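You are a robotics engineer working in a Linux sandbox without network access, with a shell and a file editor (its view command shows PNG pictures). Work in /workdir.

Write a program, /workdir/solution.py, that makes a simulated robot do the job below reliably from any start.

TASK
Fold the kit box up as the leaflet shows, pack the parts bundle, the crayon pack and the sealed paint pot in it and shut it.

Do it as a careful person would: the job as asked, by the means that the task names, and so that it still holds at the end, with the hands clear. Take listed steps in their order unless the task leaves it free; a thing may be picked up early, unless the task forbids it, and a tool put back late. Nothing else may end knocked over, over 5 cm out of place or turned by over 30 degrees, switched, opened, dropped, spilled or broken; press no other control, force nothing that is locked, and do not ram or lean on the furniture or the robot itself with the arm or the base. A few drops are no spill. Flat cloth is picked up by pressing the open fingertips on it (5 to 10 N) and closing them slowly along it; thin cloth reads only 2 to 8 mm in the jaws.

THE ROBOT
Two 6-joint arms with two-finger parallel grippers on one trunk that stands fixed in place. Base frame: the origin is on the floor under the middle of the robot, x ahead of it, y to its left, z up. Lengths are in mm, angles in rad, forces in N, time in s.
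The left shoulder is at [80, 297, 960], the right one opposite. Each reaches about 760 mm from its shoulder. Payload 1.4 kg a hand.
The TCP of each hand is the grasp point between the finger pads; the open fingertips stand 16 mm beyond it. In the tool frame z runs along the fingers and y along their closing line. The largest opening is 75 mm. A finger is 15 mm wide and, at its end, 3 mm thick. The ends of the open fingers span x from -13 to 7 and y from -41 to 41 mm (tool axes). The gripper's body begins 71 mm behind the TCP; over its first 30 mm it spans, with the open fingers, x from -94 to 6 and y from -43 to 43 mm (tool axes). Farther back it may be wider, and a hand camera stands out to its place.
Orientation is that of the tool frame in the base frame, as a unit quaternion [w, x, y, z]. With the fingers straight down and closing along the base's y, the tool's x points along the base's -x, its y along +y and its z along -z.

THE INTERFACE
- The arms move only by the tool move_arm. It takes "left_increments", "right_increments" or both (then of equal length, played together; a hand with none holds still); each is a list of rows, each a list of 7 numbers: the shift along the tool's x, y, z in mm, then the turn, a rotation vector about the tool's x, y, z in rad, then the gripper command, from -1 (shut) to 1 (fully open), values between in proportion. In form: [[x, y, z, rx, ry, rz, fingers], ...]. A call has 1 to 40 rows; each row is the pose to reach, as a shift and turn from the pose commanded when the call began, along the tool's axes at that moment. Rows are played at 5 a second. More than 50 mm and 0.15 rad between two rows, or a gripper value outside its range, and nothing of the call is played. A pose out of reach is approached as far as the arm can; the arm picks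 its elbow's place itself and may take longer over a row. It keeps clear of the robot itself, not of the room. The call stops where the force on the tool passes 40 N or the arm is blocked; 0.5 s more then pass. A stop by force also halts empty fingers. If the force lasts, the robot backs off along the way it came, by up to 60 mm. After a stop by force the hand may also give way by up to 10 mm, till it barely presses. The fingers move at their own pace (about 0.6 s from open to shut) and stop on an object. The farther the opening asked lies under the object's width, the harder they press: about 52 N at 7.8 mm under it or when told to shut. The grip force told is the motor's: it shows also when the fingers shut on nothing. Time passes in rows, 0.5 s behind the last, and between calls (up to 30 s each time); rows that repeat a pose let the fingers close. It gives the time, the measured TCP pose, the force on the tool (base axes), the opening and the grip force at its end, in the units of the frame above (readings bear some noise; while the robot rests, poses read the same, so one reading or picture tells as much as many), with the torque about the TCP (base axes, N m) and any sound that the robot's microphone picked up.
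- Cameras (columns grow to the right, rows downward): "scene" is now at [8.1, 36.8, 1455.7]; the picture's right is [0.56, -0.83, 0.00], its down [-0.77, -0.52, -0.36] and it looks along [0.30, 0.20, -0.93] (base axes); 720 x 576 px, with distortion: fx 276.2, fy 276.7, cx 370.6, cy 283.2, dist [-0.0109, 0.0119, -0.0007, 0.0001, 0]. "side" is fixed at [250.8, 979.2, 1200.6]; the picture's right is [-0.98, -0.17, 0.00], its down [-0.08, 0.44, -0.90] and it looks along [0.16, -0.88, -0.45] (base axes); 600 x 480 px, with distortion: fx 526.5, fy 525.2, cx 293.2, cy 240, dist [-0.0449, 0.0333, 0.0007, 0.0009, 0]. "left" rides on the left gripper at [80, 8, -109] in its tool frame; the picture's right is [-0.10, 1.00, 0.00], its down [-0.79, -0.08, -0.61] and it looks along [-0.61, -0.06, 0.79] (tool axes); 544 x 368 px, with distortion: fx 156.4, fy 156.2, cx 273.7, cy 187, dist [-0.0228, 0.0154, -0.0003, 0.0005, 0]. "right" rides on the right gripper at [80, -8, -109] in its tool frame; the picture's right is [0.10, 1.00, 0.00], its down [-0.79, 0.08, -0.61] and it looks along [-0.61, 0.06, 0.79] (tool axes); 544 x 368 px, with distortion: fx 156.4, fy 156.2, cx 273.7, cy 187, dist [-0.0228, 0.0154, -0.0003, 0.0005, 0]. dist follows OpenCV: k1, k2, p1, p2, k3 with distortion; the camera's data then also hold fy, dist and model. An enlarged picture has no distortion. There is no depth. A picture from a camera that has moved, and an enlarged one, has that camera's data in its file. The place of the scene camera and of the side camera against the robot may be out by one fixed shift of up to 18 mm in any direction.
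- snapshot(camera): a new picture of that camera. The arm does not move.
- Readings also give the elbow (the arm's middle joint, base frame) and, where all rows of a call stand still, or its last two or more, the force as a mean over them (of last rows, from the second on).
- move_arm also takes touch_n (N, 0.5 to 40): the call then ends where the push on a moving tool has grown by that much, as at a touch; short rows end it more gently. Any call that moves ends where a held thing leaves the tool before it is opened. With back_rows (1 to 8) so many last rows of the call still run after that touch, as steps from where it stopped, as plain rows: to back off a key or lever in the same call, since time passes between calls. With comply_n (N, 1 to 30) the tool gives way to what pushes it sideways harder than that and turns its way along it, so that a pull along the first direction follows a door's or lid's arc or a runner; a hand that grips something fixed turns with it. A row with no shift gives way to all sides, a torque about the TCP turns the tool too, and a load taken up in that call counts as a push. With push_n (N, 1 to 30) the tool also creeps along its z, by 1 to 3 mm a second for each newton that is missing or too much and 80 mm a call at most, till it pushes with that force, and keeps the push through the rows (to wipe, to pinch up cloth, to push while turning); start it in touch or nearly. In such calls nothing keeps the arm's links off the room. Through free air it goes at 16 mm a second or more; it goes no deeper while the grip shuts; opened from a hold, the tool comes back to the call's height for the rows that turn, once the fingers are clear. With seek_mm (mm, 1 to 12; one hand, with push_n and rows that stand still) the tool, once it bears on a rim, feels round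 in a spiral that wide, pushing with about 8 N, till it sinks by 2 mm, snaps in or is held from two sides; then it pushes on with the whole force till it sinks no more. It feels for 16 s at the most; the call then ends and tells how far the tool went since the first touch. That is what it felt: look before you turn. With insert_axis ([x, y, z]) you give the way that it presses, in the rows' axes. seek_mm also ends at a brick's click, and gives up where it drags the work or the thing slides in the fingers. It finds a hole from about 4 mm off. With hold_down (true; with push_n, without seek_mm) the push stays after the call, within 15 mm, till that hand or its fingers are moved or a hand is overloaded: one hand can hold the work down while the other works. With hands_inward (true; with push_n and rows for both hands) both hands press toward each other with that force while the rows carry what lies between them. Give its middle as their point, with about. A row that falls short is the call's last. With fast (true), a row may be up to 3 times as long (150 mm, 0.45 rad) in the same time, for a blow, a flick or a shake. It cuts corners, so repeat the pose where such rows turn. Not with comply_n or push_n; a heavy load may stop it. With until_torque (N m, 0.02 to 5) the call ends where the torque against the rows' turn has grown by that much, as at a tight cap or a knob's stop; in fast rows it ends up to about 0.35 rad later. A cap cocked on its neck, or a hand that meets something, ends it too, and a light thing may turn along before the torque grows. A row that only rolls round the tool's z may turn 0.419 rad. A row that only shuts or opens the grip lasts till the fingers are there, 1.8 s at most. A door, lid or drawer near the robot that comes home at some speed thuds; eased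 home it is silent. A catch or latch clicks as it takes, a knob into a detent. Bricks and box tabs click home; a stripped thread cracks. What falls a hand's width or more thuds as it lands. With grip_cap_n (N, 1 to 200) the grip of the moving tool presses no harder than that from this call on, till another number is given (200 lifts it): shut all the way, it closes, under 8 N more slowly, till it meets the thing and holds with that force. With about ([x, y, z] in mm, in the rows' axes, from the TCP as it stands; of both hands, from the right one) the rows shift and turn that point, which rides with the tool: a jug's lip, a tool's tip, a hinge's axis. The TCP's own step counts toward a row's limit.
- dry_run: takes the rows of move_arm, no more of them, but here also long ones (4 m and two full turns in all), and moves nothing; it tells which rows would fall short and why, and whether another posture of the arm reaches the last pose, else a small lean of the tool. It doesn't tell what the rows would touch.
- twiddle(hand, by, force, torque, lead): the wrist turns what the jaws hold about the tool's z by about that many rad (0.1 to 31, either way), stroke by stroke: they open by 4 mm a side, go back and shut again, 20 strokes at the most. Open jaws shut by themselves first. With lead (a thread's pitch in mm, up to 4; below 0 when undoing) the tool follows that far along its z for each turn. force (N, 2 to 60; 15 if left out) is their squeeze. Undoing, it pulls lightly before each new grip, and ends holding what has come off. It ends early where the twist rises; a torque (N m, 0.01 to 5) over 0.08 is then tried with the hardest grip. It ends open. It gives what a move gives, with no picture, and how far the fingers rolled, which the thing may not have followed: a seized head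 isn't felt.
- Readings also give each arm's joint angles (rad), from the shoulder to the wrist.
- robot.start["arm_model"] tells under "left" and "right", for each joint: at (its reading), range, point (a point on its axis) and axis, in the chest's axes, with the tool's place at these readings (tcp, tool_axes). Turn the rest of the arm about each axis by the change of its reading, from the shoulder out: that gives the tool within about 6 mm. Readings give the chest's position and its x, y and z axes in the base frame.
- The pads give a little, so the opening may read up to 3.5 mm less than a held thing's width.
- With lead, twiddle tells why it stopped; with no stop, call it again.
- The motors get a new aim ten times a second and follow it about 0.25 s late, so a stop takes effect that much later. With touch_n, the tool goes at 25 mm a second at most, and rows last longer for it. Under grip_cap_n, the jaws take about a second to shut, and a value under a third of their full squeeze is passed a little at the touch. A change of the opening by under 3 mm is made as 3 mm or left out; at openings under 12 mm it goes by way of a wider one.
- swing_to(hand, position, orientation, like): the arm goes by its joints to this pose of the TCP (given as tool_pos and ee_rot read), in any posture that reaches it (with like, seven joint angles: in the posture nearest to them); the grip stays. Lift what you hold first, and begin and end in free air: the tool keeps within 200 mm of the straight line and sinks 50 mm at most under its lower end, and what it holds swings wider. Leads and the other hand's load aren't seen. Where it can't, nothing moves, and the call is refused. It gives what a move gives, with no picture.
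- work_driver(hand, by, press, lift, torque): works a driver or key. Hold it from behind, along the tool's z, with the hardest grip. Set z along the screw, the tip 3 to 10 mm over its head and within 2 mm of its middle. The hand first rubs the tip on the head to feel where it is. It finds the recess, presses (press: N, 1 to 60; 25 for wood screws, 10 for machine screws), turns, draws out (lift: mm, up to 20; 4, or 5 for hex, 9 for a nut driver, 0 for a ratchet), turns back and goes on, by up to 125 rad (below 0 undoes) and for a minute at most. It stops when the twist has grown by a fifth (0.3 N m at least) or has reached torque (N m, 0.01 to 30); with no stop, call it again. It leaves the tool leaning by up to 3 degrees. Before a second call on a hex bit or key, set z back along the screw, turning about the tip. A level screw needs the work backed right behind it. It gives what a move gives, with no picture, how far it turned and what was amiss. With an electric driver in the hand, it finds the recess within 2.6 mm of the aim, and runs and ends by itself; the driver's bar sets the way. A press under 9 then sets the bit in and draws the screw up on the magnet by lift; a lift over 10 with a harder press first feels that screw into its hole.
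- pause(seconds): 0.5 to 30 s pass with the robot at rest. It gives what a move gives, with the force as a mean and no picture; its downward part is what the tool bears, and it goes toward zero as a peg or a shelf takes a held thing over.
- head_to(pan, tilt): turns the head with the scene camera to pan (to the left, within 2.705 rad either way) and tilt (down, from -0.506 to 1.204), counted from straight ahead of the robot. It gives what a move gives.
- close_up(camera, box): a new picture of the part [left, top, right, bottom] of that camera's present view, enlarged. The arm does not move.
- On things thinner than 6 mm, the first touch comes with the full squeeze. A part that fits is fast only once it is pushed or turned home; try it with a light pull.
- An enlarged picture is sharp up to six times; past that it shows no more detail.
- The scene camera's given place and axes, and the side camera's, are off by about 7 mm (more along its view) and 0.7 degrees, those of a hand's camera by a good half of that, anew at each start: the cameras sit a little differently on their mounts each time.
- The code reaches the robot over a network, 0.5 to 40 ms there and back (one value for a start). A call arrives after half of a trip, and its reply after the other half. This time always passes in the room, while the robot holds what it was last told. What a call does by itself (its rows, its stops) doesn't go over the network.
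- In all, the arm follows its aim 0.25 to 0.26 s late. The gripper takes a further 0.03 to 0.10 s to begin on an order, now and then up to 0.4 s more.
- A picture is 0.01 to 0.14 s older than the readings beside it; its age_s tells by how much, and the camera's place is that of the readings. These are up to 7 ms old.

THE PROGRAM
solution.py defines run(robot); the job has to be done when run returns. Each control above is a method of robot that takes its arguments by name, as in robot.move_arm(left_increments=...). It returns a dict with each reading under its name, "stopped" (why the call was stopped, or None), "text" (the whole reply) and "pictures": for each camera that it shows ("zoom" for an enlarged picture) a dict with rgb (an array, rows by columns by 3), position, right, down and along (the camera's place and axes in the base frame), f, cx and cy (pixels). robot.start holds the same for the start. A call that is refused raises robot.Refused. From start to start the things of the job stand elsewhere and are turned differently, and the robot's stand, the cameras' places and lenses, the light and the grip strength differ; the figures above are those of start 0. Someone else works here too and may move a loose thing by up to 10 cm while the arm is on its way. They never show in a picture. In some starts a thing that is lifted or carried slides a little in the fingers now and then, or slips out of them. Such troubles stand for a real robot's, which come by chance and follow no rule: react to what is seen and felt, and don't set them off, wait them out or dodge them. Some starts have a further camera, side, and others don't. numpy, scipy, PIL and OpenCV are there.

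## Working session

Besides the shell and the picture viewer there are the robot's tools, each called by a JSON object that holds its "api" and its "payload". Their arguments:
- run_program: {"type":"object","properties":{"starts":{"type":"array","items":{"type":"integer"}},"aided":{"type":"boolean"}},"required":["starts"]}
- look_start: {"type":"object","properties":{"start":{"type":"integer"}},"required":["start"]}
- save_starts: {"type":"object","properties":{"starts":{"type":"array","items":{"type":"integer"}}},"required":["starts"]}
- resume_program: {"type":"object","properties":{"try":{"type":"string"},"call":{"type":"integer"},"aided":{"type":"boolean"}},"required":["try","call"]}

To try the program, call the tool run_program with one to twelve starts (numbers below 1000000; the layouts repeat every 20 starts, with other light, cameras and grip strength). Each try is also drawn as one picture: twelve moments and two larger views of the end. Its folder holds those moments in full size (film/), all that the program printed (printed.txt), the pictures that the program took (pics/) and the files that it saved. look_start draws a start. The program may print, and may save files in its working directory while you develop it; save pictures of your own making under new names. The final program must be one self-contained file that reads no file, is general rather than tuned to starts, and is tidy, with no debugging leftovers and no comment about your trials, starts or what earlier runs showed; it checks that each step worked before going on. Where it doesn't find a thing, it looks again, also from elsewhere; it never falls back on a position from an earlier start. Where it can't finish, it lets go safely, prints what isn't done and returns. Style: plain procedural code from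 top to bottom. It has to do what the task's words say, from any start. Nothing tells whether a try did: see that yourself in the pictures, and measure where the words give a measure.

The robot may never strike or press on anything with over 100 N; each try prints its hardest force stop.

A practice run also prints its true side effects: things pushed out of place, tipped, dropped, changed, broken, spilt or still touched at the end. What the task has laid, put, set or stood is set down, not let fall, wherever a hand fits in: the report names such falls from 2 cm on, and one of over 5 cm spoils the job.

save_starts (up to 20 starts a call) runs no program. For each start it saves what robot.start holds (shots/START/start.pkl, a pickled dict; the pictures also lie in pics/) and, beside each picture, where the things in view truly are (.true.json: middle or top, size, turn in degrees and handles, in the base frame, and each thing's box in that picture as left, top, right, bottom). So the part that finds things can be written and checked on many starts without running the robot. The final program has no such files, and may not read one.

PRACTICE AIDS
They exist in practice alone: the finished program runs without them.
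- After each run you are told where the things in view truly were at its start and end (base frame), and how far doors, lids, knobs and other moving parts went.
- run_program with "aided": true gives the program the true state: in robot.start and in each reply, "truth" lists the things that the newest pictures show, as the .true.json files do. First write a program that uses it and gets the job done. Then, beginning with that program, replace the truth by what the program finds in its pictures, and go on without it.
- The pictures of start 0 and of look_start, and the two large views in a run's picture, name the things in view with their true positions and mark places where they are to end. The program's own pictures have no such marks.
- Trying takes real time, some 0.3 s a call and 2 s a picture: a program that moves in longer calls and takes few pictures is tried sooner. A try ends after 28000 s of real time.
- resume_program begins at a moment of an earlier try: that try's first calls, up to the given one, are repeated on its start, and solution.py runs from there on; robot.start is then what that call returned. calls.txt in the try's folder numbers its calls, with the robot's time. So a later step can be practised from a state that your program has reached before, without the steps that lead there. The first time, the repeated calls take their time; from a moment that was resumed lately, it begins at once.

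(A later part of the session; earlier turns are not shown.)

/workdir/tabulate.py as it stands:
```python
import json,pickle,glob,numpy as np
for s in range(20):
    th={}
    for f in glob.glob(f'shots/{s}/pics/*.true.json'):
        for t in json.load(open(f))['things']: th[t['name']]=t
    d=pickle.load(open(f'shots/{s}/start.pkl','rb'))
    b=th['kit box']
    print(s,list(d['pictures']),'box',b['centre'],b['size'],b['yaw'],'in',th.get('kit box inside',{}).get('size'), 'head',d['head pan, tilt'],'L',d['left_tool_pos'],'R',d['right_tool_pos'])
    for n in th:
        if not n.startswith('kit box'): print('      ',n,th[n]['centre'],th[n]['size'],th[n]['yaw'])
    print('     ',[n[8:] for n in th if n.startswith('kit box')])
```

```bash
cd /workdir; ls -R runs/002_start2; cat runs/002_start2/calls.txt; head -c 3000 runs/002_start2/printed.txt
```

```text
runs/002_start2:
calls.txt
film
film.png
pics
printed.txt
solution.py

runs/002_start2/film:
00_0s.png
01_0s.png
02_0s.png
03_3s.png
04_3s.png
05_3s.png
06_3s.png
07_3s.png
08_3s.png
09_3s.png
10_3s.png
11_3s.png

runs/002_start2/pics:
000_left.json
000_left.png
000_right.json
000_right.png
000_scene.json
000_scene.png
000_side.json
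000_side.png
003_scene.json
003_scene.png
004_zoom.json
004_zoom.png
005_zoom.json
005_zoom.png
006_zoom.json
006_zoom.png
007_zoom.json
007_zoom.png
008_zoom.json
008_zoom.png
009_zoom.json
009_zoom.png
1 2.1 s move_arm
2 3.3 s head_to
3 3.3 s snapshot
4 3.4 s close_up
5 3.4 s close_up
6 3.4 s close_up
7 3.4 s close_up
8 3.5 s close_up
9 3.5 s close_up
['Refused', 'start']
clock: 2.1
left_tool_pos: [311.5, 359.7, 1034.1]
left_ee_rot: [0.005, -0.003, 1.0, 0.012]
left_wrist_force: [-5.2, -2.0, -5.2]
left_ft_torque: [0.09, -0.08, 0.07]
left_width: 75.0
left_grip_force: 0.0
left_joint angles: [-0.187, 0.119, 0.0, 1.484, 1.525, 1.593, -0.182]
left_elbow: [109.7, 309.1, 1221.8]
right_tool_pos: [355.9, -391.2, 1022.3]
right_ee_rot: [0.01, 0.002, 1.0, 0.0]
right_wrist_force: [-4.2, 2.9, -2.9]
right_ft_torque: [-0.08, -0.06, -0.06]
right_width: 75.0
right_grip_force: 0.0
right_joint angles: [-0.265, 0.311, 0.0, 1.293, 1.518, 1.566, -0.26]
right_elbow: [157.1, -326.0, 1211.0]
right hand out of reach, approached as far as the arm can: row 8 (row 8: joint 4 at its end (1 is at the shoulder); short by 22.0 mm and 0.0 rad)
left joints allow a turn about the tool's z of: [1.92, -2.269]
right joints allow a turn about the tool's z of: [2.443, -1.745]
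chest position: [-0.1, -0.0, 959.8]
chest axes: [[1.0, 0.0, 0.0], [0.0, 1.0, 0.0], [0.0, 0.0, 1.0]]
head pan, tilt: [0.164, 1.037]
[] ['stopped', 'text', 'clock', 'left_tool_pos', 'left_ee_rot', 'left_wrist_force', 'left_ft_torque', 'left_width', 'left_grip_force', 'left_joint angles', 'left_elbow', 'right_tool_pos', 'right_ee_rot', 'right_wrist_force', 'right_ft_torque', 'right_width', 'right_grip_force', 'right_joint angles', 'right_elbow', 'right hand out of reach, approached as far as the arm can', "left joints allow a turn about the tool's z of", "right joints allow a turn about the tool's z of", 'chest position', 'chest axes', 'head pan, tilt', 'truth', 'pictures']
[{'name': 'kit box', 'centre': [422.0, 123.0, 741.0], 'size': [188.0, 163.0, 3.0], 'yaw': 72.0, 'tilt': 0, 'foot_top_z': [740.0, 743.0]}, {'name': 'parts bundle', 'centre': [719.0, -111.0, 755.0], 'size': [84.0, 50.0, 16.0], 'yaw': -63.0, 'tilt': 0, 'foot_top_z': [747.0, 763.0]}, {'name': 'kit box inside', 'top': [420.0, 123.0, 743.0], 'size': [161.0, 126.0], 'yaw': 72.0}, {'name': 'crayon pack', 'centre': [648.0, -147.0, 755.0], 'size': [74.0, 40.0, 17.0], 'yaw': -63.0, 'tilt': 0, 'foot_top_z': [747.0, 764.0]}, {'name': 'sealed paint pot', 'centre': [577.0, -183.0, 759.0], 'size': [38.0, 38.0, 24.0], 'yaw': -63.0, 'tilt': 0, 'foot_top_z': [747.0, 771.0]}, {'name': 'kit box right lid wing', 'centre': [266.0, 283.0, 741.0], 'handles': [[261.0, 293.0, 741.0]], 'moves': 'turns', 'axis': [0.95, -0.32, 0.0], 'pivot': [264.0, 269.0, 741.0], 'now': 0.0, 'shut_open': [90.0, 0.0]}, {'name': 'kit box right back ear', 'centre': [363.0, 261.0, 741.0], 'handles': [[347.0, 262.0, 741.0]], 'moves': 'turns', 'axis': [0.32, 0.95, 0.0], 'pivot': [383.0, 255.0, 741.0], 'now': 0.0, 'shut_open': [90.0, 0.0]}, {'name': 'kit box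 lid', 'centre': [236.0, 185.0, 741.0], 'moves': 'turns', 'axis': [0.32, 0.95, 0.0], 'pivot': [309.0, 160.0, 741.0], 'now': 0.0, 'shut_open': [90.0, 0.0]}, {'name': 'kit box right side', 'centre': [457.0, 230.0, 741.0], 'moves': 'turns', 'axis': [0.95, -0.32, 0.0], 'pivot': [451.0, 212.0, 741.0],
```

View /workdir/runs/002_start2/pics/004_zoom.png

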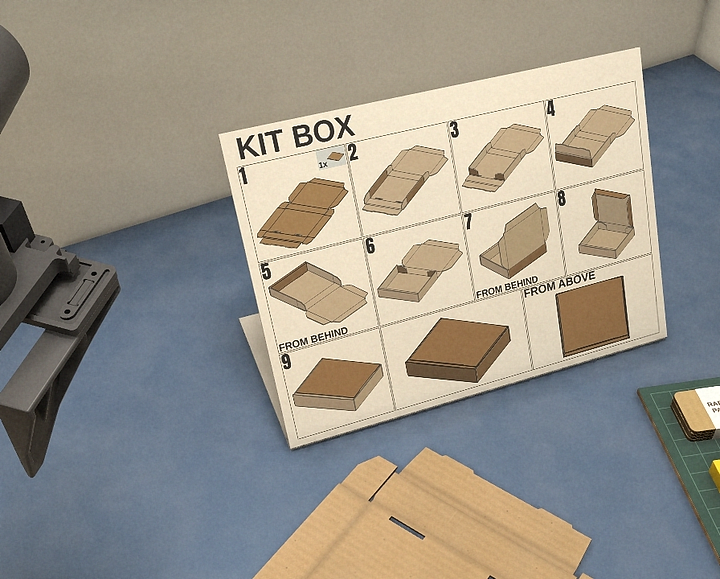

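```bash
cd /workdir; python3 -c "
import cv2,numpy as np
ims=[cv2.imread(f'runs/002_start2/pics/00{i}_zoom.png') for i in (5,7,6,8)]
print([i.shape for i in ims])
cv2.imwrite('pics/leaf.png',np.vstack([np.hstack(ims[:2]),np.hstack(ims[2:])]))"
```

```text
[(579, 720, 3), (579, 720, 3), (579, 720, 3), (579, 720, 3)]
```

View /workdir/pics/leaf.png

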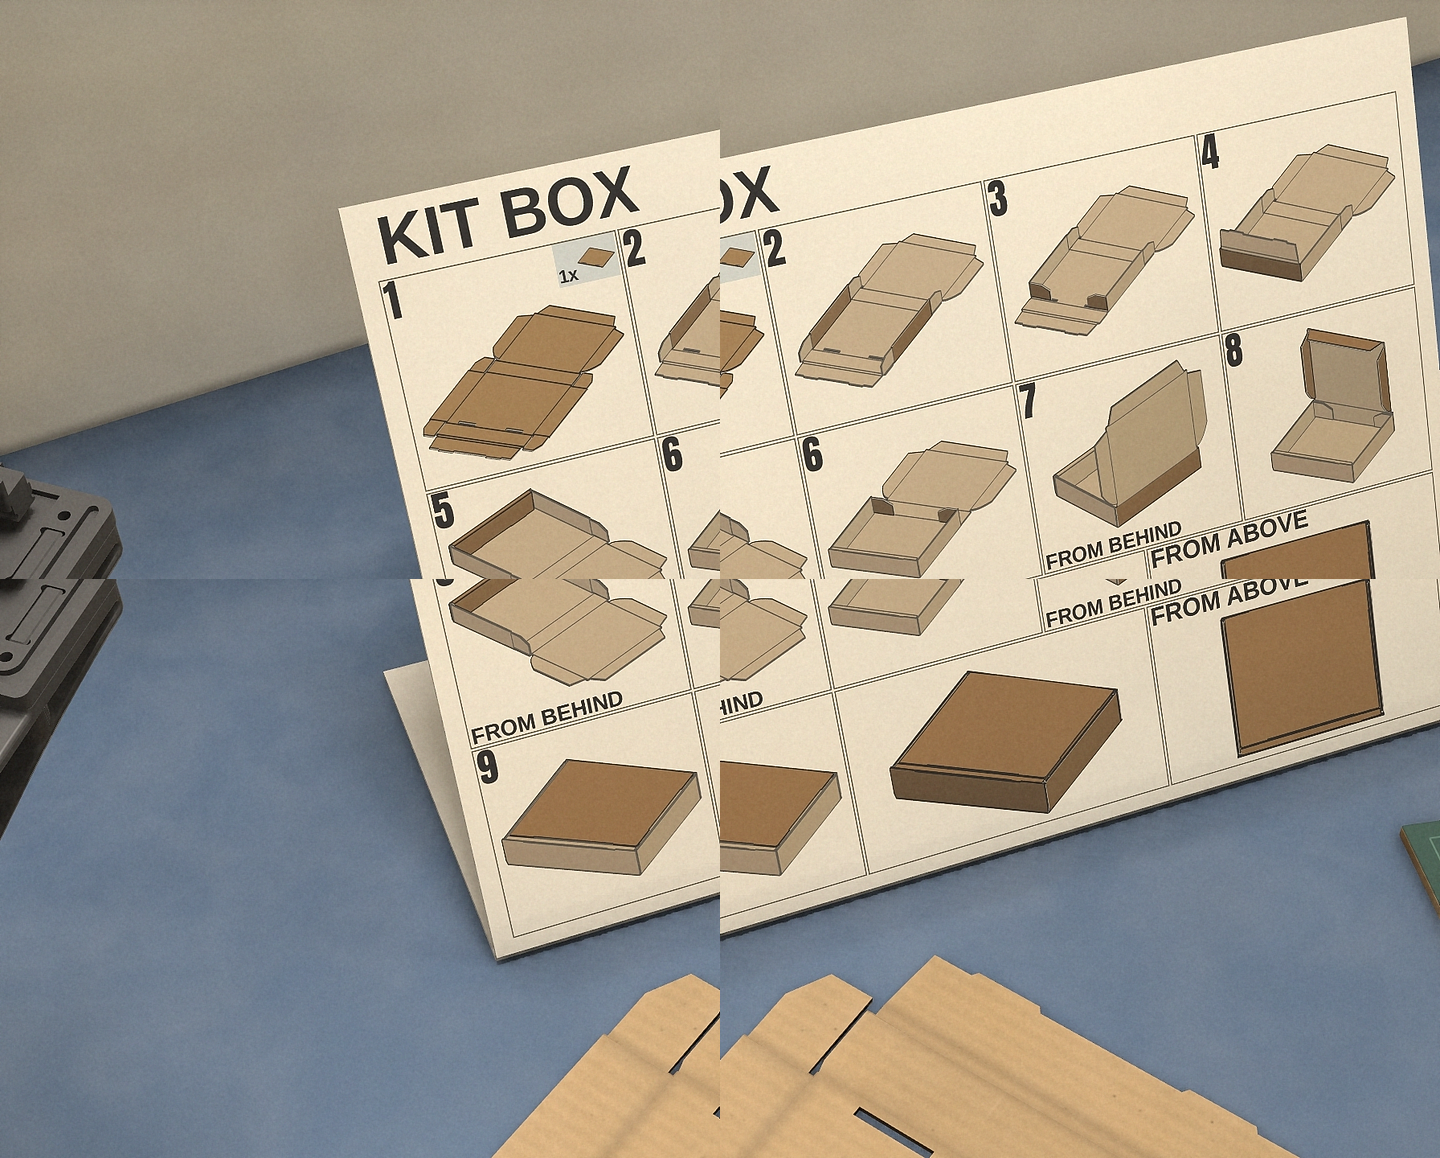

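View /workdir/runs/002_start2/pics/009_zoom.png

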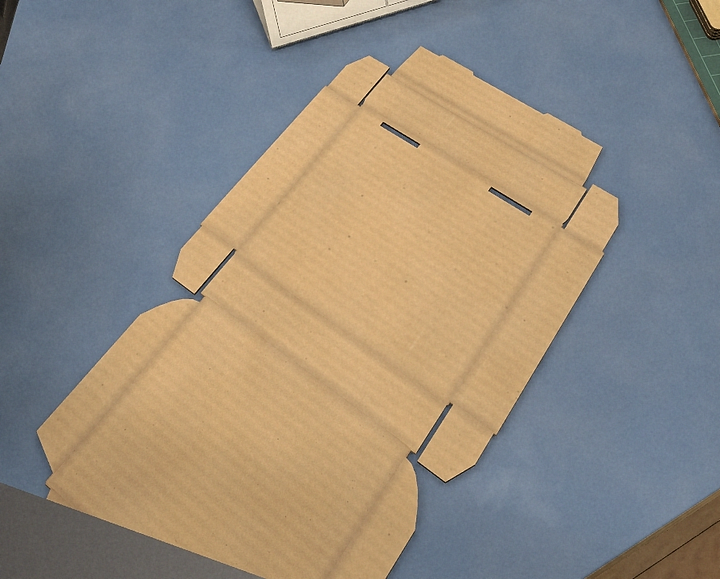

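```bash
cd /workdir; pip list 2>/dev/null | head -40
cat > geo.py <<'E'
import json,glob,numpy as np
from scipy.optimize import least_squares
D=[]
for s in range(20):
    th={}
    for f in glob.glob(f'shots/{s}/pics/*.true.json'):
        for t in json.load(open(f))['things']: th[t['name']]=t
    D.append(th)
keys=sorted({(n,k) for th in D for n,t in th.items() if n.startswith('kit box ') for k in ('centre','pivot','handles','top') if k in t})
def res(x):
    P=x[:60].reshape(20,3); L=x[60:].reshape(-1,2); r=[]
    for s,th in enumerate(D):
        c,si=np.cos(P[s,2]),np.sin(P[s,2]); R=np.array([[c,-si],[si,c]])
        r+=list(P[s,:2]-th['kit box']['centre'][:2]); r.append(np.degrees(P[s,2])-th['kit box']['yaw'])
        for i,(n,k) in enumerate(keys):
            if n in th:
                r+=list(P[s,:2]+R@L[i]-np.ravel(th[n][k])[:2])
    return r
x0=np.r_[np.ravel([[*th['kit box']['centre'][:2],np.radians(th['kit box']['yaw'])] for th in D]),np.zeros(2*len(keys))]
o=least_squares(res,x0)
for k,l in zip(keys,o.x[60:].reshape(-1,2)): print(k,l.round(1))
np.save('truepose.npy',o.x[:60].reshape(20,3)); print(np.std(o.fun))
E
python3 geo.py
```

```text
('kit box back wall', 'centre') [  0.2 100.4]
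('kit box back wall', 'pivot') [ 0.2 81.6]
('kit box front wall', 'centre') [-1.000e-01 -1.003e+02]
('kit box front wall', 'pivot') [ -0.2 -81.6]
('kit box inner wall', 'centre') [-1.000e-01 -1.436e+02]
('kit box inner wall', 'handles') [  -0.2 -153.8]
('kit box inner wall', 'pivot') [-1.000e-01 -1.254e+02]
('kit box inside', 'top') [0.1 1.8]
('kit box left back ear', 'centre') [-112.    99.6]
('kit box left back ear', 'handles') [-104.3  114.7]
('kit box left back ear', 'pivot') [-113.1   78.3]
('kit box left front ear', 'centre') [-112.2 -100.9]
('kit box left front ear', 'handles') [-104.7 -117.7]
('kit box left front ear', 'pivot') [-113.3  -77.9]
('kit box left lid wing', 'centre') [-102.9  198. ]
('kit box left lid wing', 'handles') [-110.1  205.8]
('kit box left lid wing', 'pivot') [-89.  195.5]
('kit box left side', 'centre') [-1.125e+02  1.000e-01]
('kit box left side', 'pivot') [-94.    0.2]
('kit box lid', 'centre') [  0.5 195.4]
('kit box lid', 'pivot') [  0.2 118.5]
('kit box lid flap', 'centre') [  0.5 285.9]
('kit box lid flap', 'handles') [  0.4 292.6]
('kit box lid flap', 'pivot') [  0.5 271.8]
('kit box right back ear', 'centre') [112.4  99.2]
('kit box right back ear', 'handles') [108.4 114.5]
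('kit box right back ear', 'pivot') [113.5  78.1]
('kit box right front ear', 'centre') [ 112.4 -101.1]
('kit box right front ear', 'handles') [ 108.2 -118.1]
('kit box right front ear', 'pivot') [113.2 -78.2]
('kit box right lid wing', 'centre') [103.6 197.6]
('kit box right lid wing', 'handles') [110.8 205.6]
('kit box right lid wing', 'pivot') [ 89.8 195.4]
('kit box right side', 'centre') [112.7  -0.2]
('kit box right side', 'pivot') [94.1 -0.2]
('kit box wall top', 'centre') [-1.000e-01 -1.221e+02]
('kit box wall top', 'pivot') [-1.000e-01 -1.187e+02]
0.2683133988346079
```

```bash
cd /workdir; cat > lib.py <<'E'
import numpy as np, cv2, pickle
from scipy.spatial.transform import Rotation as Rot
np.set_printoptions(precision=1,suppress=True,linewidth=170)
S={}
HANDS=('left','right')
def unit(v):
    v=np.asarray(v,float); return v/np.linalg.norm(v)
def rot(v): return Rot.from_rotvec(v).as_matrix()
def rotvec(R): return Rot.from_matrix(R).as_rotvec()
def quatR(q): return Rot.from_quat([q[1],q[2],q[3],q[0]]).as_matrix()
def Rquat(R):
    q=Rot.from_matrix(R).as_quat(); return [q[3],q[0],q[1],q[2]]
def frame(z,x):
    z=unit(z); x=unit(np.asarray(x,float)-z*(z@x)); return np.column_stack([x,np.cross(z,x),z])
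def pose(h,r=None):
    r=r or S['r']; return np.array(r[h+'_tool_pos'],float),quatR(r[h+'_ee_rot'])
def init(robot):
    S['robot']=robot; S['r']=robot.start
    S['model']=robot.start.get('arm_model')
    S['cmd']={h:pose(h) for h in HANDS}
    S['grip']={h:robot.start[h+'_width']/37.5-1 for h in HANDS}
def fk(model,q,chest=(0,0,960),full=False):
    R=np.eye(3); t=np.zeros(3); pts=[]; axs=[]
    for a,p,q0,qi in zip(model['axis'],model['point'],model['at'],q):
        a=np.array(a); p=np.array(p)
        pts.append(R@p+t+chest); 
        if not a.any(): axs.append(a); continue
        a=unit(a); axs.append(R@a)
        Ri=rot(a*(qi-q0)); t=t+R@(p-Ri@p); R=R@Ri
    U,_,V=np.linalg.svd(np.array(model['tool_axes']).T)
    p=R@model['tcp']+t+chest; R=R@U@V
    return (p,R,np.array(pts),np.array(axs)) if full else (p,R)
def ik(model,p,R,q0,n=60):
    q=np.array(q0,float); lo,hi=np.array(model['range']).T
    for i in range(n):
        p1,R1,pts,axs=fk(model,q,full=True)
        e=np.r_[(p-p1)/300,rotvec(R@R1.T)]
        if np.abs(e).max()<1e-4: break
        J=np.vstack([np.cross(axs,p1-pts).T/300,axs.T])
        dq=J.T@np.linalg.solve(J@J.T+1e-4*np.eye(6),e)
        q=np.clip(q+dq*min(1,0.4/np.abs(dq).max()),lo,hi)
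    return q,np.linalg.norm(e[:3])*300,np.linalg.norm(e[3:])
def rows_for(paths,step=25,turn=0.12):
    "paths: hand -> list of (p,R,grip); all lists of equal length"
    out={h:[] for h in paths}; last={h:S['cmd'][h]+(S['grip'][h],) for h in paths}
    for k in range(len(next(iter(paths.values())))):
        n=1
        for h in paths:
            p,R,g=paths[h][k]; p0,R0,g0=last[h]
            n=max(n,int(np.ceil(np.linalg.norm(p-p0)/step-1e-6)),int(np.ceil(np.linalg.norm(rotvec(R0.T@R))/turn-1e-6)))
        for h in paths:
            p,R,g=paths[h][k]; p0,R0,g0=last[h]; g=g0 if g is None else g
            for i in range(1,n+1):
                s=i/n; out[h].append((p0+(p-p0)*s,R0@rot(rotvec(R0.T@R)*s),g0+(g-g0)*s))
            last[h]=(np.array(p,float),R,g)
    return out
def play(paths,step=25,turn=0.12,**kw):
    rows=rows_for(paths,step,turn); n=len(next(iter(rows.values())))
    for a in range(0,n,40):
        args={}
        for h in rows:
            p0,R0=S['cmd'][h]
            args[h+'_increments']=[[*map(float,R0.T@(p-p0)),*map(float,rotvec(R0.T@R)),float(np.clip(g,-1,1))] for p,R,g in rows[h][a:a+40]]
        r=S['r']=S['robot'].move_arm(**args,**kw)
        for h in rows:
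            p,R,g=rows[h][a:a+40][-1]; S['cmd'][h]=(p,R); S['grip'][h]=g
        extra=[l for l in r['text'].split('\n') if not l.startswith(('left_','right_','chest','head','clock')) and 'joints allow' not in l]
        if extra or r['stopped']: print('   !',r['stopped'],extra)
        if r['stopped']:
            for h in rows: S['cmd'][h]=pose(h)
            break
    return r
def go(h,p,R=None,g=None,**kw):
    return play({h:[(np.array(p,float),S['cmd'][h][1] if R is None else R,g)]},**kw)
def show(h,tag=''):
    p,R=pose(h); pc,Rc=S['cmd'][h]
    print(tag,h[0],'p',p,'err',p-pc,np.degrees(rotvec(R@Rc.T)),'F',S['r'][h+'_wrist_force'],'w',S['r'][h+'_width'])
def project(c,X):
    d=np.asarray(X,float)-c['position']; z=d@c['along']; x=d@c['right']/z; y=d@c['down']/z
    if c.get('dist') is not None:
        k1,k2,p1,p2,k3=c['dist']; r2=x*x+y*y; k=1+r2*(k1+r2*(k2+r2*k3))
        x,y=x*k+2*p1*x*y+p2*(r2+2*x*x),y*k+p1*(r2+2*y*y)+2*p2*x*y
    return np.stack([c['cx']+c['f']*x,c['cy']+c.get('fy',c['f'])*y],-1)
def zoom(cam,c,X,half):
    u,v=project(c,X); H,W=c['rgb'].shape[:2]
    hv=half*H/W
    u=np.clip(u,half,W-half); v=np.clip(v,hv,H-hv)
    return S['robot'].close_up(camera=cam,box=[int(u-half),int(v-hv),int(u+half),int(v+hv)])['pictures']['zoom']
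def snap(cam): return S['robot'].snapshot(camera=cam)['pictures'][cam]
def save(name,c): cv2.imwrite(name+'.png',c['rgb'][...,::-1])
E
cat > solution.py <<'E'
import sys,os,time; sys.path.insert(0,'/workdir')
from lib import *
def run(robot):
    print(os.getcwd())
    init(robot); t=time.time()
    side=robot.start['pictures']['side']
    print(side['position'],side['along'])
    go('right',[330,-330,950],frame([0,0,-1],[-1,0,0])); show('right')
    # left hand in front of side camera, seen along its axes
    P=np.array([330,380,900.]); a=unit(P-side['position']); print(a)
    for g in (1,-1):
        R=frame(np.cross(a,[1,0,0])*np.sign(-np.cross(a,[1,0,0])[2]),[-1,0,0])
        R=frame(R[:,2],np.cross(a,R[:,2])*np.sign(-np.cross(a,R[:,2])[0]))
        go('left',P,R,g); show('left')
        zoom('side',side,P-60*R[:,2],110); zoom('side',side,P-10*R[:,2],50)
        R=frame(R[:,2],a)
        go('left',P,R,g); show('left')
        zoom('side',side,P-60*R[:,2],110); zoom('side',side,P-10*R[:,2],50)
        c=snap('left'); zoom('left',c,P,70)
    print(robot.dry_run(left_increments=[[0,0,10,0,0,0,1]])['text'])
    print(time.time()-t)
E
```

```text
(no output)
```

{"api": "run_program", "payload": {"starts": [0]}}

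```text
start 0: the program ran to its end; ended at 13 s after 18 calls; force stops 0; side effects: none; picture: runs/003_start0/film.png
truly, at the start (base frame, mm): kit box middle [360.0, 256.0, 741.0], turned 23.0 degrees; parts bundle middle [610.0, 120.0, 755.0], turned 31.0 degrees; kit box inside top [359.0, 257.0, 743.0], turned 23.0 degrees; crayon pack middle [652.0, 51.0, 755.0], turned 31.0 degrees; sealed paint pot middle [693.0, -17.0, 759.0], turned 31.0 degrees; kit box left side middle [256.0, 212.0, 741.0], turned to 0.0 degrees (shut 90.0, open 0.0); kit box left back ear middle [218.0, 304.0, 741.0], turned to 0.0 degrees (shut 90.0, open 0.0); kit box back wall middle [321.0, 348.0, 741.0], turned to -0.0 degrees (shut 90.0, open 0.0); kit box left front ear middle [295.0, 119.0, 741.0], turned to 0.0 degrees (shut 90.0, open 0.0); kit box front wall middle [398.0, 163.0, 741.0], turned to -0.0 degrees (shut 90.0, open 0.0); kit box wall top middle [407.0, 143.0, 741.0], turned to 0.0 degrees (shut 90.0, open 0.0); kit box right side middle [464.0, 299.0, 741.0], turned to 0.0 degrees (shut 90.0, open 0.0); kit box inner wall middle [415.0, 123.0, 741.0], turned to 0.0 degrees (shut 90.0, open 0.0); kit box left lid wing middle [188.0, 398.0, 741.0], turned to 0.0 degrees (shut 90.0, open 0.0); kit box lid middle [284.0, 436.0, 741.0], turned to 0.0 degrees (shut 90.0, open 0.0); kit box right back ear middle [425.0, 391.0, 741.0], turned to 0.0 degrees (shut 90.0, open 0.0)
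truly, at the end (base frame, mm): kit box middle [360.0, 256.0, 741.0], turned 23.0 degrees; parts bundle middle [610.0, 120.0, 755.0], turned 31.0 degrees; kit box inside top [359.0, 257.0, 743.0], turned 23.0 degrees; crayon pack middle [652.0, 51.0, 755.0], turned 31.0 degrees; sealed paint pot middle [693.0, -17.0, 759.0], turned 31.0 degrees; kit box back wall middle [321.0, 348.0, 741.0], turned to -0.0 degrees (shut 90.0, open 0.0); kit box lid middle [284.0, 436.0, 741.0], turned to 0.0 degrees (shut 90.0, open 0.0); kit box right back ear middle [425.0, 391.0, 741.0], turned to 0.0 degrees (shut 90.0, open 0.0); kit box right lid wing middle [378.0, 478.0, 741.0], turned to 0.0 degrees (shut 90.0, open 0.0); kit box left back ear middle [218.0, 304.0, 741.0], turned to 0.0 degrees (shut 90.0, open 0.0); kit box left lid wing middle [188.0, 398.0, 741.0], turned to 0.0 degrees (shut 90.0, open 0.0); kit box right side middle [464.0, 299.0, 741.0], turned to 0.0 degrees (shut 90.0, open 0.0); kit box lid flap middle [249.0, 519.0, 741.0], turned to 0.0 degrees (shut 90.0, open 0.0); kit box left side middle [256.0, 212.0, 741.0], turned to 0.0 degrees (shut 90.0, open 0.0); kit box front wall middle [398.0, 163.0, 741.0], turned to -0.0 degrees (shut 90.0, open 0.0); kit box right front ear middle [502.0, 206.0, 741.0], turned to 0.0 degrees (shut 90.0, open 0.0)
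truly, parts that move: kit box left side turns from 90 (shut) to 0 (open) degrees: 0 at the start, 0 to 0 on the way, 0 at the end; kit box left back ear turns from 90 (shut) to 0 (open) degrees: 0 at the start, 0 to 0 on the way, 0 at the end; kit box back wall turns from 90 (shut) to 0 (open) degrees: -0 at the start, -0 to -0 on the way, -0 at the end; kit box left front ear turns from 90 (shut) to 0 (open) degrees: 0 at the start, 0 to 0 on the way, 0 at the end; kit box front wall turns from 90 (shut) to 0 (open) degrees: -0 at the start, -0 to -0 on the way, -0 at the end; kit box wall top turns from 90 (shut) to 0 (open) degrees: 0 at the start, 0 to 0 on the way, 0 at the end; kit box right side turns from 90 (shut) to 0 (open) degrees: 0 at the start, 0 to 0 on the way, 0 at the end; kit box inner wall turns from 90 (shut) to 0 (open) degrees: 0 at the start, 0 to 0 on the way, 0 at the end
/workdir/runs/003_start0
[ 250.8  979.2 1200.6] [ 0.2 -0.9 -0.4]
 r p [ 328.4 -333.2  951.2] err [-1.6 -3.2  1.2] [-0.3  0.1  0.2] F [-7.4, 0.3, -3.8] w 75.0
[ 0.1 -0.9 -0.4]
 l p [330.9 376.6 904.5] err [ 0.9 -3.4  4.5] [-0.4 -0.3  0.1] F [1.6, -2.0, 1.7] w 75.0
 l p [330.2 379.1 899.3] err [ 0.2 -0.9 -0.7] [ 0.   0.7 -0.6] F [2.3, -0.8, 0.5] w 75.0
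 l p [328.7 379.5 900. ] err [-1.3 -0.5  0. ] [-0.2 -0.5  0.4] F [-1.6, 1.0, 1.4] w 0.0
 l p [331.  380.3 899.2] err [ 1.   0.3 -0.8] [ 0.   0.7 -0.4] F [7.1, -1.0, 1.5] w 0.0
every row is in reach
20.764966011047363
```

```bash
cd /workdir; ls runs runs/*start0/pics
```

```text
runs:
002_start2
003_start0

runs/003_start0/pics:
000_left.json
000_left.png
000_right.json
000_right.png
000_scene.json
000_scene.png
000_side.json
000_side.png
003_zoom.json
003_zoom.png
004_zoom.json
004_zoom.png
007_zoom.json
007_zoom.png
008_zoom.json
008_zoom.png
009_left.json
009_left.png
010_zoom.json
010_zoom.png
012_zoom.json
012_zoom.png
013_zoom.json
013_zoom.png
016_zoom.json
016_zoom.png
017_zoom.json
017_zoom.png
018_left.json
018_left.png
019_zoom.json
019_zoom.png
```

```bash
cd /workdir; cat > mont.py <<'E'
import sys,cv2,numpy as np
def mont(files,cols,w,out='/workdir/pics/m.png'):
    ims=[cv2.imread(f) if isinstance(f,str) else f for f in files]
    ims=[cv2.resize(i,(w,int(i.shape[0]*w/i.shape[1])),interpolation=cv2.INTER_AREA) for i in ims]
    h=max(i.shape[0] for i in ims)
    ims=[np.pad(i,((0,h-i.shape[0]),(0,0),(0,0))) for i in ims]
    for f,i in zip(files,ims):
        if isinstance(f,str): cv2.putText(i,f.split('/')[-1][:-4],(4,14),0,0.5,(0,255,255),1)
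    while len(ims)%cols: ims.append(ims[0]*0)
    cv2.imwrite(out,np.vstack([np.hstack(ims[i:i+cols]) for i in range(0,len(ims),cols)]))
if __name__=='__main__': mont(sys.argv[3:],int(sys.argv[1]),int(sys.argv[2]))
E
cd runs/003_start0/pics; python3 /workdir/mont.py 3 540 003_zoom.png 007_zoom.png 012_zoom.png 004_zoom.png 008_zoom.png 013_zoom.png 009_left.png 010_zoom.png 019_zoom.png
```

```text
(no output)
```

View /workdir/pics/m.png

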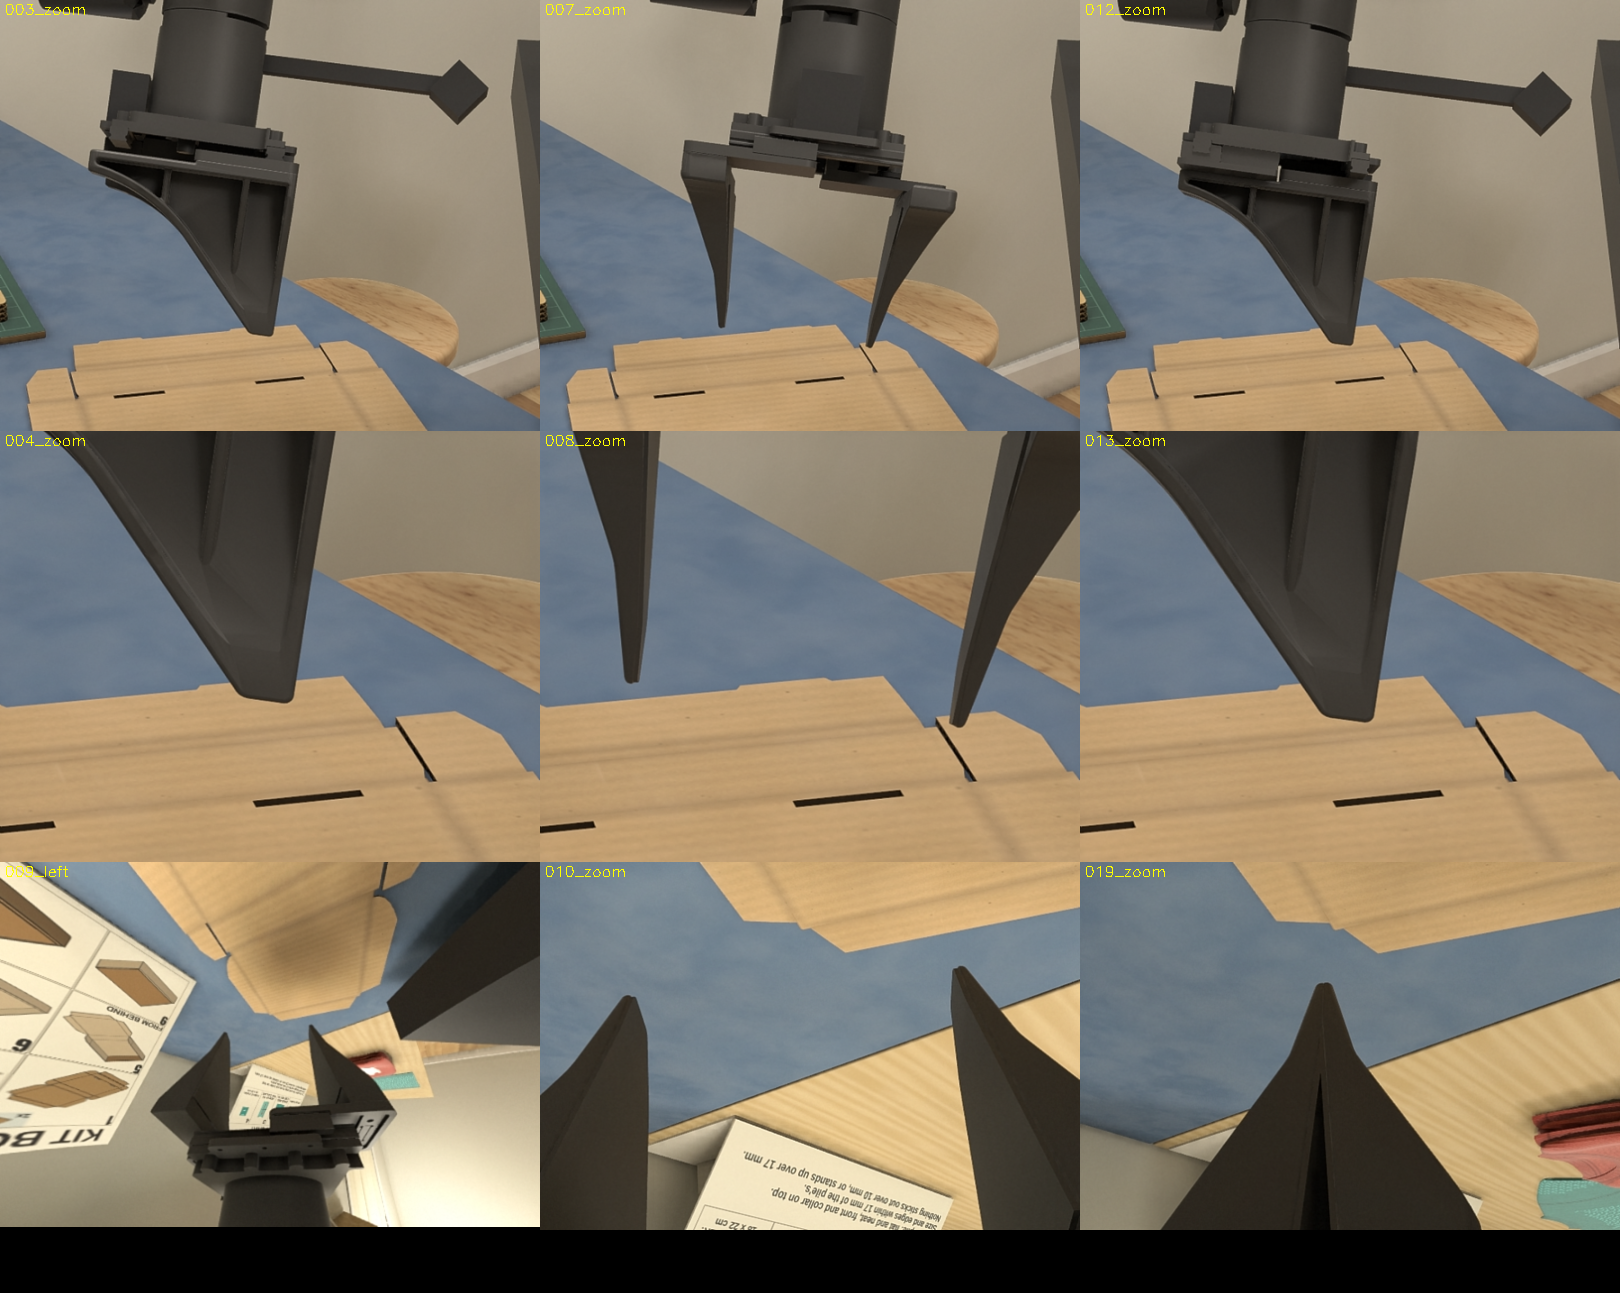

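```bash
cd /workdir
cat > top.py <<'E'
from lib import *
import json
from mont import mont
def load(f):
    c=json.load(open(f+'.json')); c={k:(np.array(v) if isinstance(v,list) else v) for k,v in c.items()}
    c['rgb']=cv2.imread(f+'.png')[...,::-1]; return c
def rect(c,P):
    uv=project(c,P).astype(np.float32); return cv2.remap(np.ascontiguousarray(c['rgb'][...,::-1]),uv[...,0],uv[...,1],cv2.INTER_CUBIC)
if __name__=='__main__':
    ims=[]
    for s in range(20):
        X,Y=np.meshgrid(np.arange(950,0,-3.),np.arange(650,-400,-3.),indexing='ij')
        im=rect(load(f'shots/{s}/pics/000_scene'),np.dstack([X,Y,X*0+742])); cv2.putText(im,str(s),(4,20),0,0.7,(0,0,255),2); ims.append(im)
    mont(ims,5,350)
E
python3 top.py
```

```text
(no output)
```

View /workdir/pics/m.png

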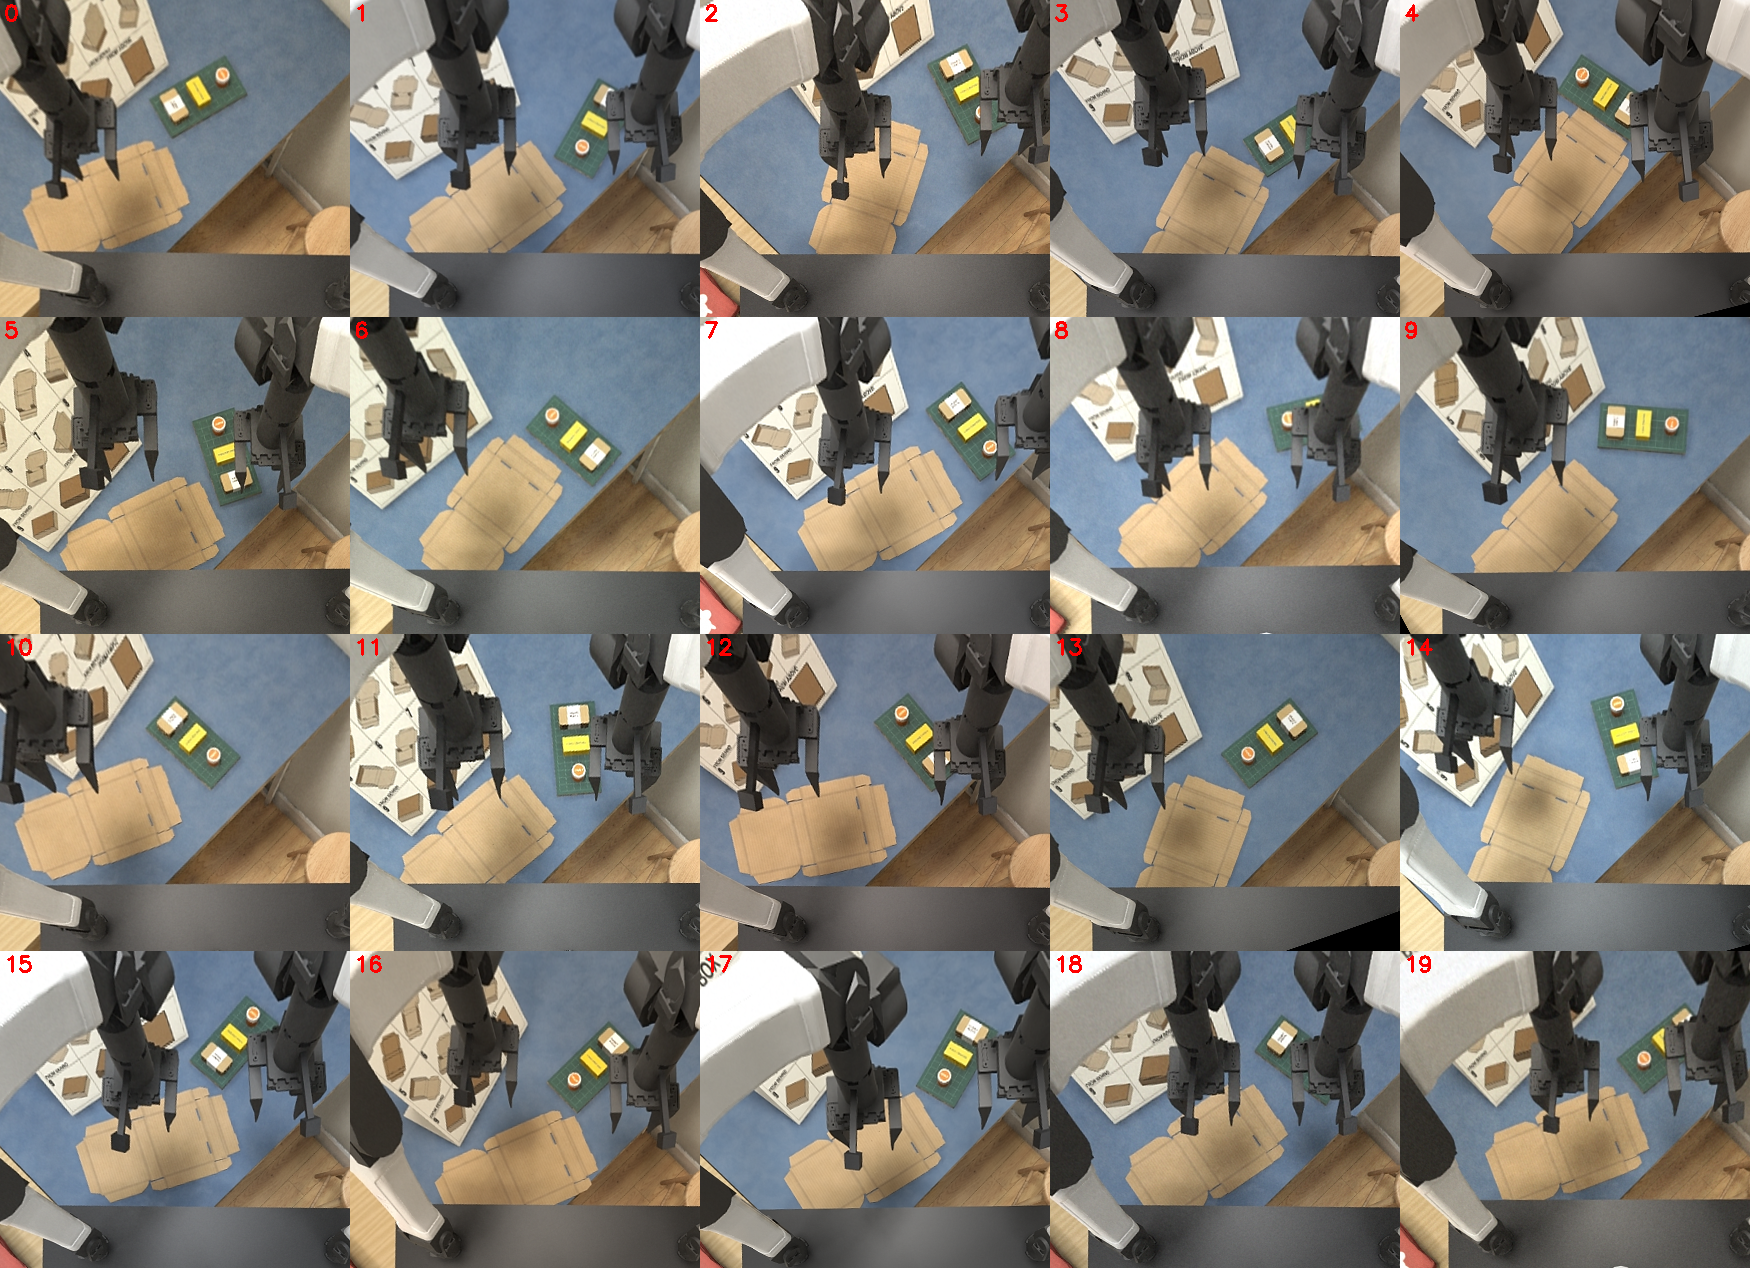

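```bash
cd /workdir; cat > solution.py <<'E'
import sys,os,time; sys.path.insert(0,'/workdir')
from lib import *
def run(robot):
    init(robot)
    b=[t for t in robot.start['truth'] if t['name']=='kit box'][0]
    a=np.radians(b['yaw']); U=np.array([np.cos(a),np.sin(a),0]); V=np.array([-np.sin(a),np.cos(a),0]); C=np.array(b['centre'])
    D=frame([0,0,-1],[-1,0,0])
    go('left',[230,560,1000],rot([0,0,1.0])@D); show('left')
    robot.head_to(pan=0.6,tilt=0.95)
    c=snap('scene')
    zoom('scene',c,C+70*V,110)
    for v in (-90,60,220): zoom('scene',c,C+v*V,58)
    go('left',C+[-30,0,180],D); show('left')
    c=snap('left'); zoom('left',c,C,140)
    c=snap('right')
E
```

```text
(no output)
```

{"api": "run_program", "payload": {"starts": [10], "aided": true}}

```text
start 10: the program ran to its end; ended at 8 s after 11 calls; force stops 0; side effects: none; picture: runs/004_start10/film.png
truly, at the start (base frame, mm): kit box middle [404.0, 273.0, 741.0], turned 20.0 degrees; parts bundle middle [659.0, 115.0, 755.0], turned -43.0 degrees; kit box inside top [403.0, 275.0, 743.0], turned 20.0 degrees; crayon pack middle [604.0, 57.0, 755.0], turned -43.0 degrees; sealed paint pot middle [549.0, -1.0, 759.0], turned -43.0 degrees; kit box left side middle [298.0, 235.0, 741.0], turned to 0.0 degrees (shut 90.0, open 0.0); kit box left back ear middle [265.0, 329.0, 741.0], turned to 0.0 degrees (shut 90.0, open 0.0); kit box left front ear middle [332.0, 140.0, 741.0], turned to 0.0 degrees (shut 90.0, open 0.0); kit box back wall middle [370.0, 368.0, 741.0], turned to -0.0 degrees (shut 90.0, open 0.0); kit box front wall middle [437.0, 179.0, 741.0], turned to -0.0 degrees (shut 90.0, open 0.0); kit box left lid wing middle [240.0, 425.0, 741.0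], turned to 0.0 degrees (shut 90.0, open 0.0); kit box wall top middle [445.0, 158.0, 741.0], turned to 0.0 degrees (shut 90.0, open 0.0); kit box inner wall middle [452.0, 138.0, 741.0], turned to 0.0 degrees (shut 90.0, open 0.0); kit box lid middle [338.0, 457.0, 741.0], turned to 0.0 degrees (shut 90.0, open 0.0); kit box right side middle [510.0, 311.0, 741.0], turned to 0.0 degrees (shut 90.0, open 0.0); kit box right back ear middle [476.0, 404.0, 741.0], turned to 0.0 degrees (shut 90.0, open 0.0)
truly, at the end (base frame, mm): kit box middle [404.0, 273.0, 741.0], turned 20.0 degrees; parts bundle middle [659.0, 115.0, 755.0], turned -43.0 degrees; kit box inside top [403.0, 275.0, 743.0], turned 20.0 degrees; crayon pack middle [604.0, 57.0, 755.0], turned -43.0 degrees; sealed paint pot middle [549.0, -1.0, 759.0], turned -43.0 degrees; kit box left side middle [298.0, 235.0, 741.0], turned to 0.0 degrees (shut 90.0, open 0.0); kit box back wall middle [370.0, 368.0, 741.0], turned to -0.0 degrees (shut 90.0, open 0.0); kit box front wall middle [437.0, 179.0, 741.0], turned to -0.0 degrees (shut 90.0, open 0.0); kit box left back ear middle [265.0, 329.0, 741.0], turned to 0.0 degrees (shut 90.0, open 0.0); kit box wall top middle [445.0, 158.0, 741.0], turned to 0.0 degrees (shut 90.0, open 0.0); kit box left front ear middle [332.0, 140.0, 741.0], turned to 0.0 degrees (shut 90.0, open 0.0); kit box right side middle [510.0, 311.0, 741.0], turned to 0.0 degrees (shut 90.0, open 0.0); kit box inner wall middle [452.0, 138.0, 741.0], turned to 0.0 degrees (shut 90.0, open 0.0); kit box right back ear middle [476.0, 404.0, 741.0], turned to 0.0 degrees (shut 90.0, open 0.0); kit box right front ear middle [543.0, 216.0, 741.0], turned to 0.0 degrees (shut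 90.0, open 0.0); kit box lid middle [338.0, 457.0, 741.0], turned to 0.0 degrees (shut 90.0, open 0.0)
truly, parts that move: kit box left side turns from 90 (shut) to 0 (open) degrees: 0 at the start, 0 to 0 on the way, 0 at the end; kit box left back ear turns from 90 (shut) to 0 (open) degrees: 0 at the start, 0 to 0 on the way, 0 at the end; kit box left front ear turns from 90 (shut) to 0 (open) degrees: 0 at the start, 0 to 0 on the way, 0 at the end; kit box back wall turns from 90 (shut) to 0 (open) degrees: -0 at the start, -0 to -0 on the way, -0 at the end; kit box front wall turns from 90 (shut) to 0 (open) degrees: -0 at the start, -0 to -0 on the way, -0 at the end; kit box left lid wing turns from 90 (shut) to 0 (open) degrees: 0 at the start, 0 to 0 on the way, 0 at the end; kit box wall top turns from 90 (shut) to 0 (open) degrees: 0 at the start, 0 to 0 on the way, 0 at the end; kit box inner wall turns from 90 (shut) to 0 (open) degrees: 0 at the start, 0 to 0 on the way, 0 at the end
 l p [229.5 557.5 999.4] err [-0.5 -2.5 -0.6] [ 0.7 -0.  -0.5] F [-1.9, -5.0, -1.6] w 75.0
 l p [370.5 273.7 921.1] err [-3.5  0.7  0.1] [-0.2  0.3  0.2] F [-9.1, 0.4, -1.2] w 75.0
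```

```bash
cd /workdir; ls runs/*start10/pics | grep png; cat > outl.py <<'E'
from top import *
import glob
d=glob.glob('runs/*start10')[0]
x,y,a=np.load('truepose.npy')[10]
U=np.array([np.cos(a),np.sin(a),0]); V=np.array([-np.sin(a),np.cos(a),0])
u,v=np.meshgrid(np.arange(-150,150,0.33333),np.arange(-190,330,0.33333),indexing='ij')
P=np.array([x,y,743])+u[...,None]*U+v[...,None]*V
f=sorted(glob.glob(d+'/pics/*zoom.png'))
im=rect(load(f[0][:-4]),P)
for g in f[1:4]:
    i2=rect(load(g[:-4]),P); m=cv2.erode((i2.max(2)>0).astype(np.uint8),np.ones((9,9)))>0; im[m]=i2[m]
cv2.imwrite('pics/blank.png',im)
E
python3 outl.py
```

```text
000_left.png
000_right.png
000_scene.png
000_side.png
003_scene.png
004_zoom.png
005_zoom.png
006_zoom.png
007_zoom.png
009_left.png
010_zoom.png
011_right.png
```

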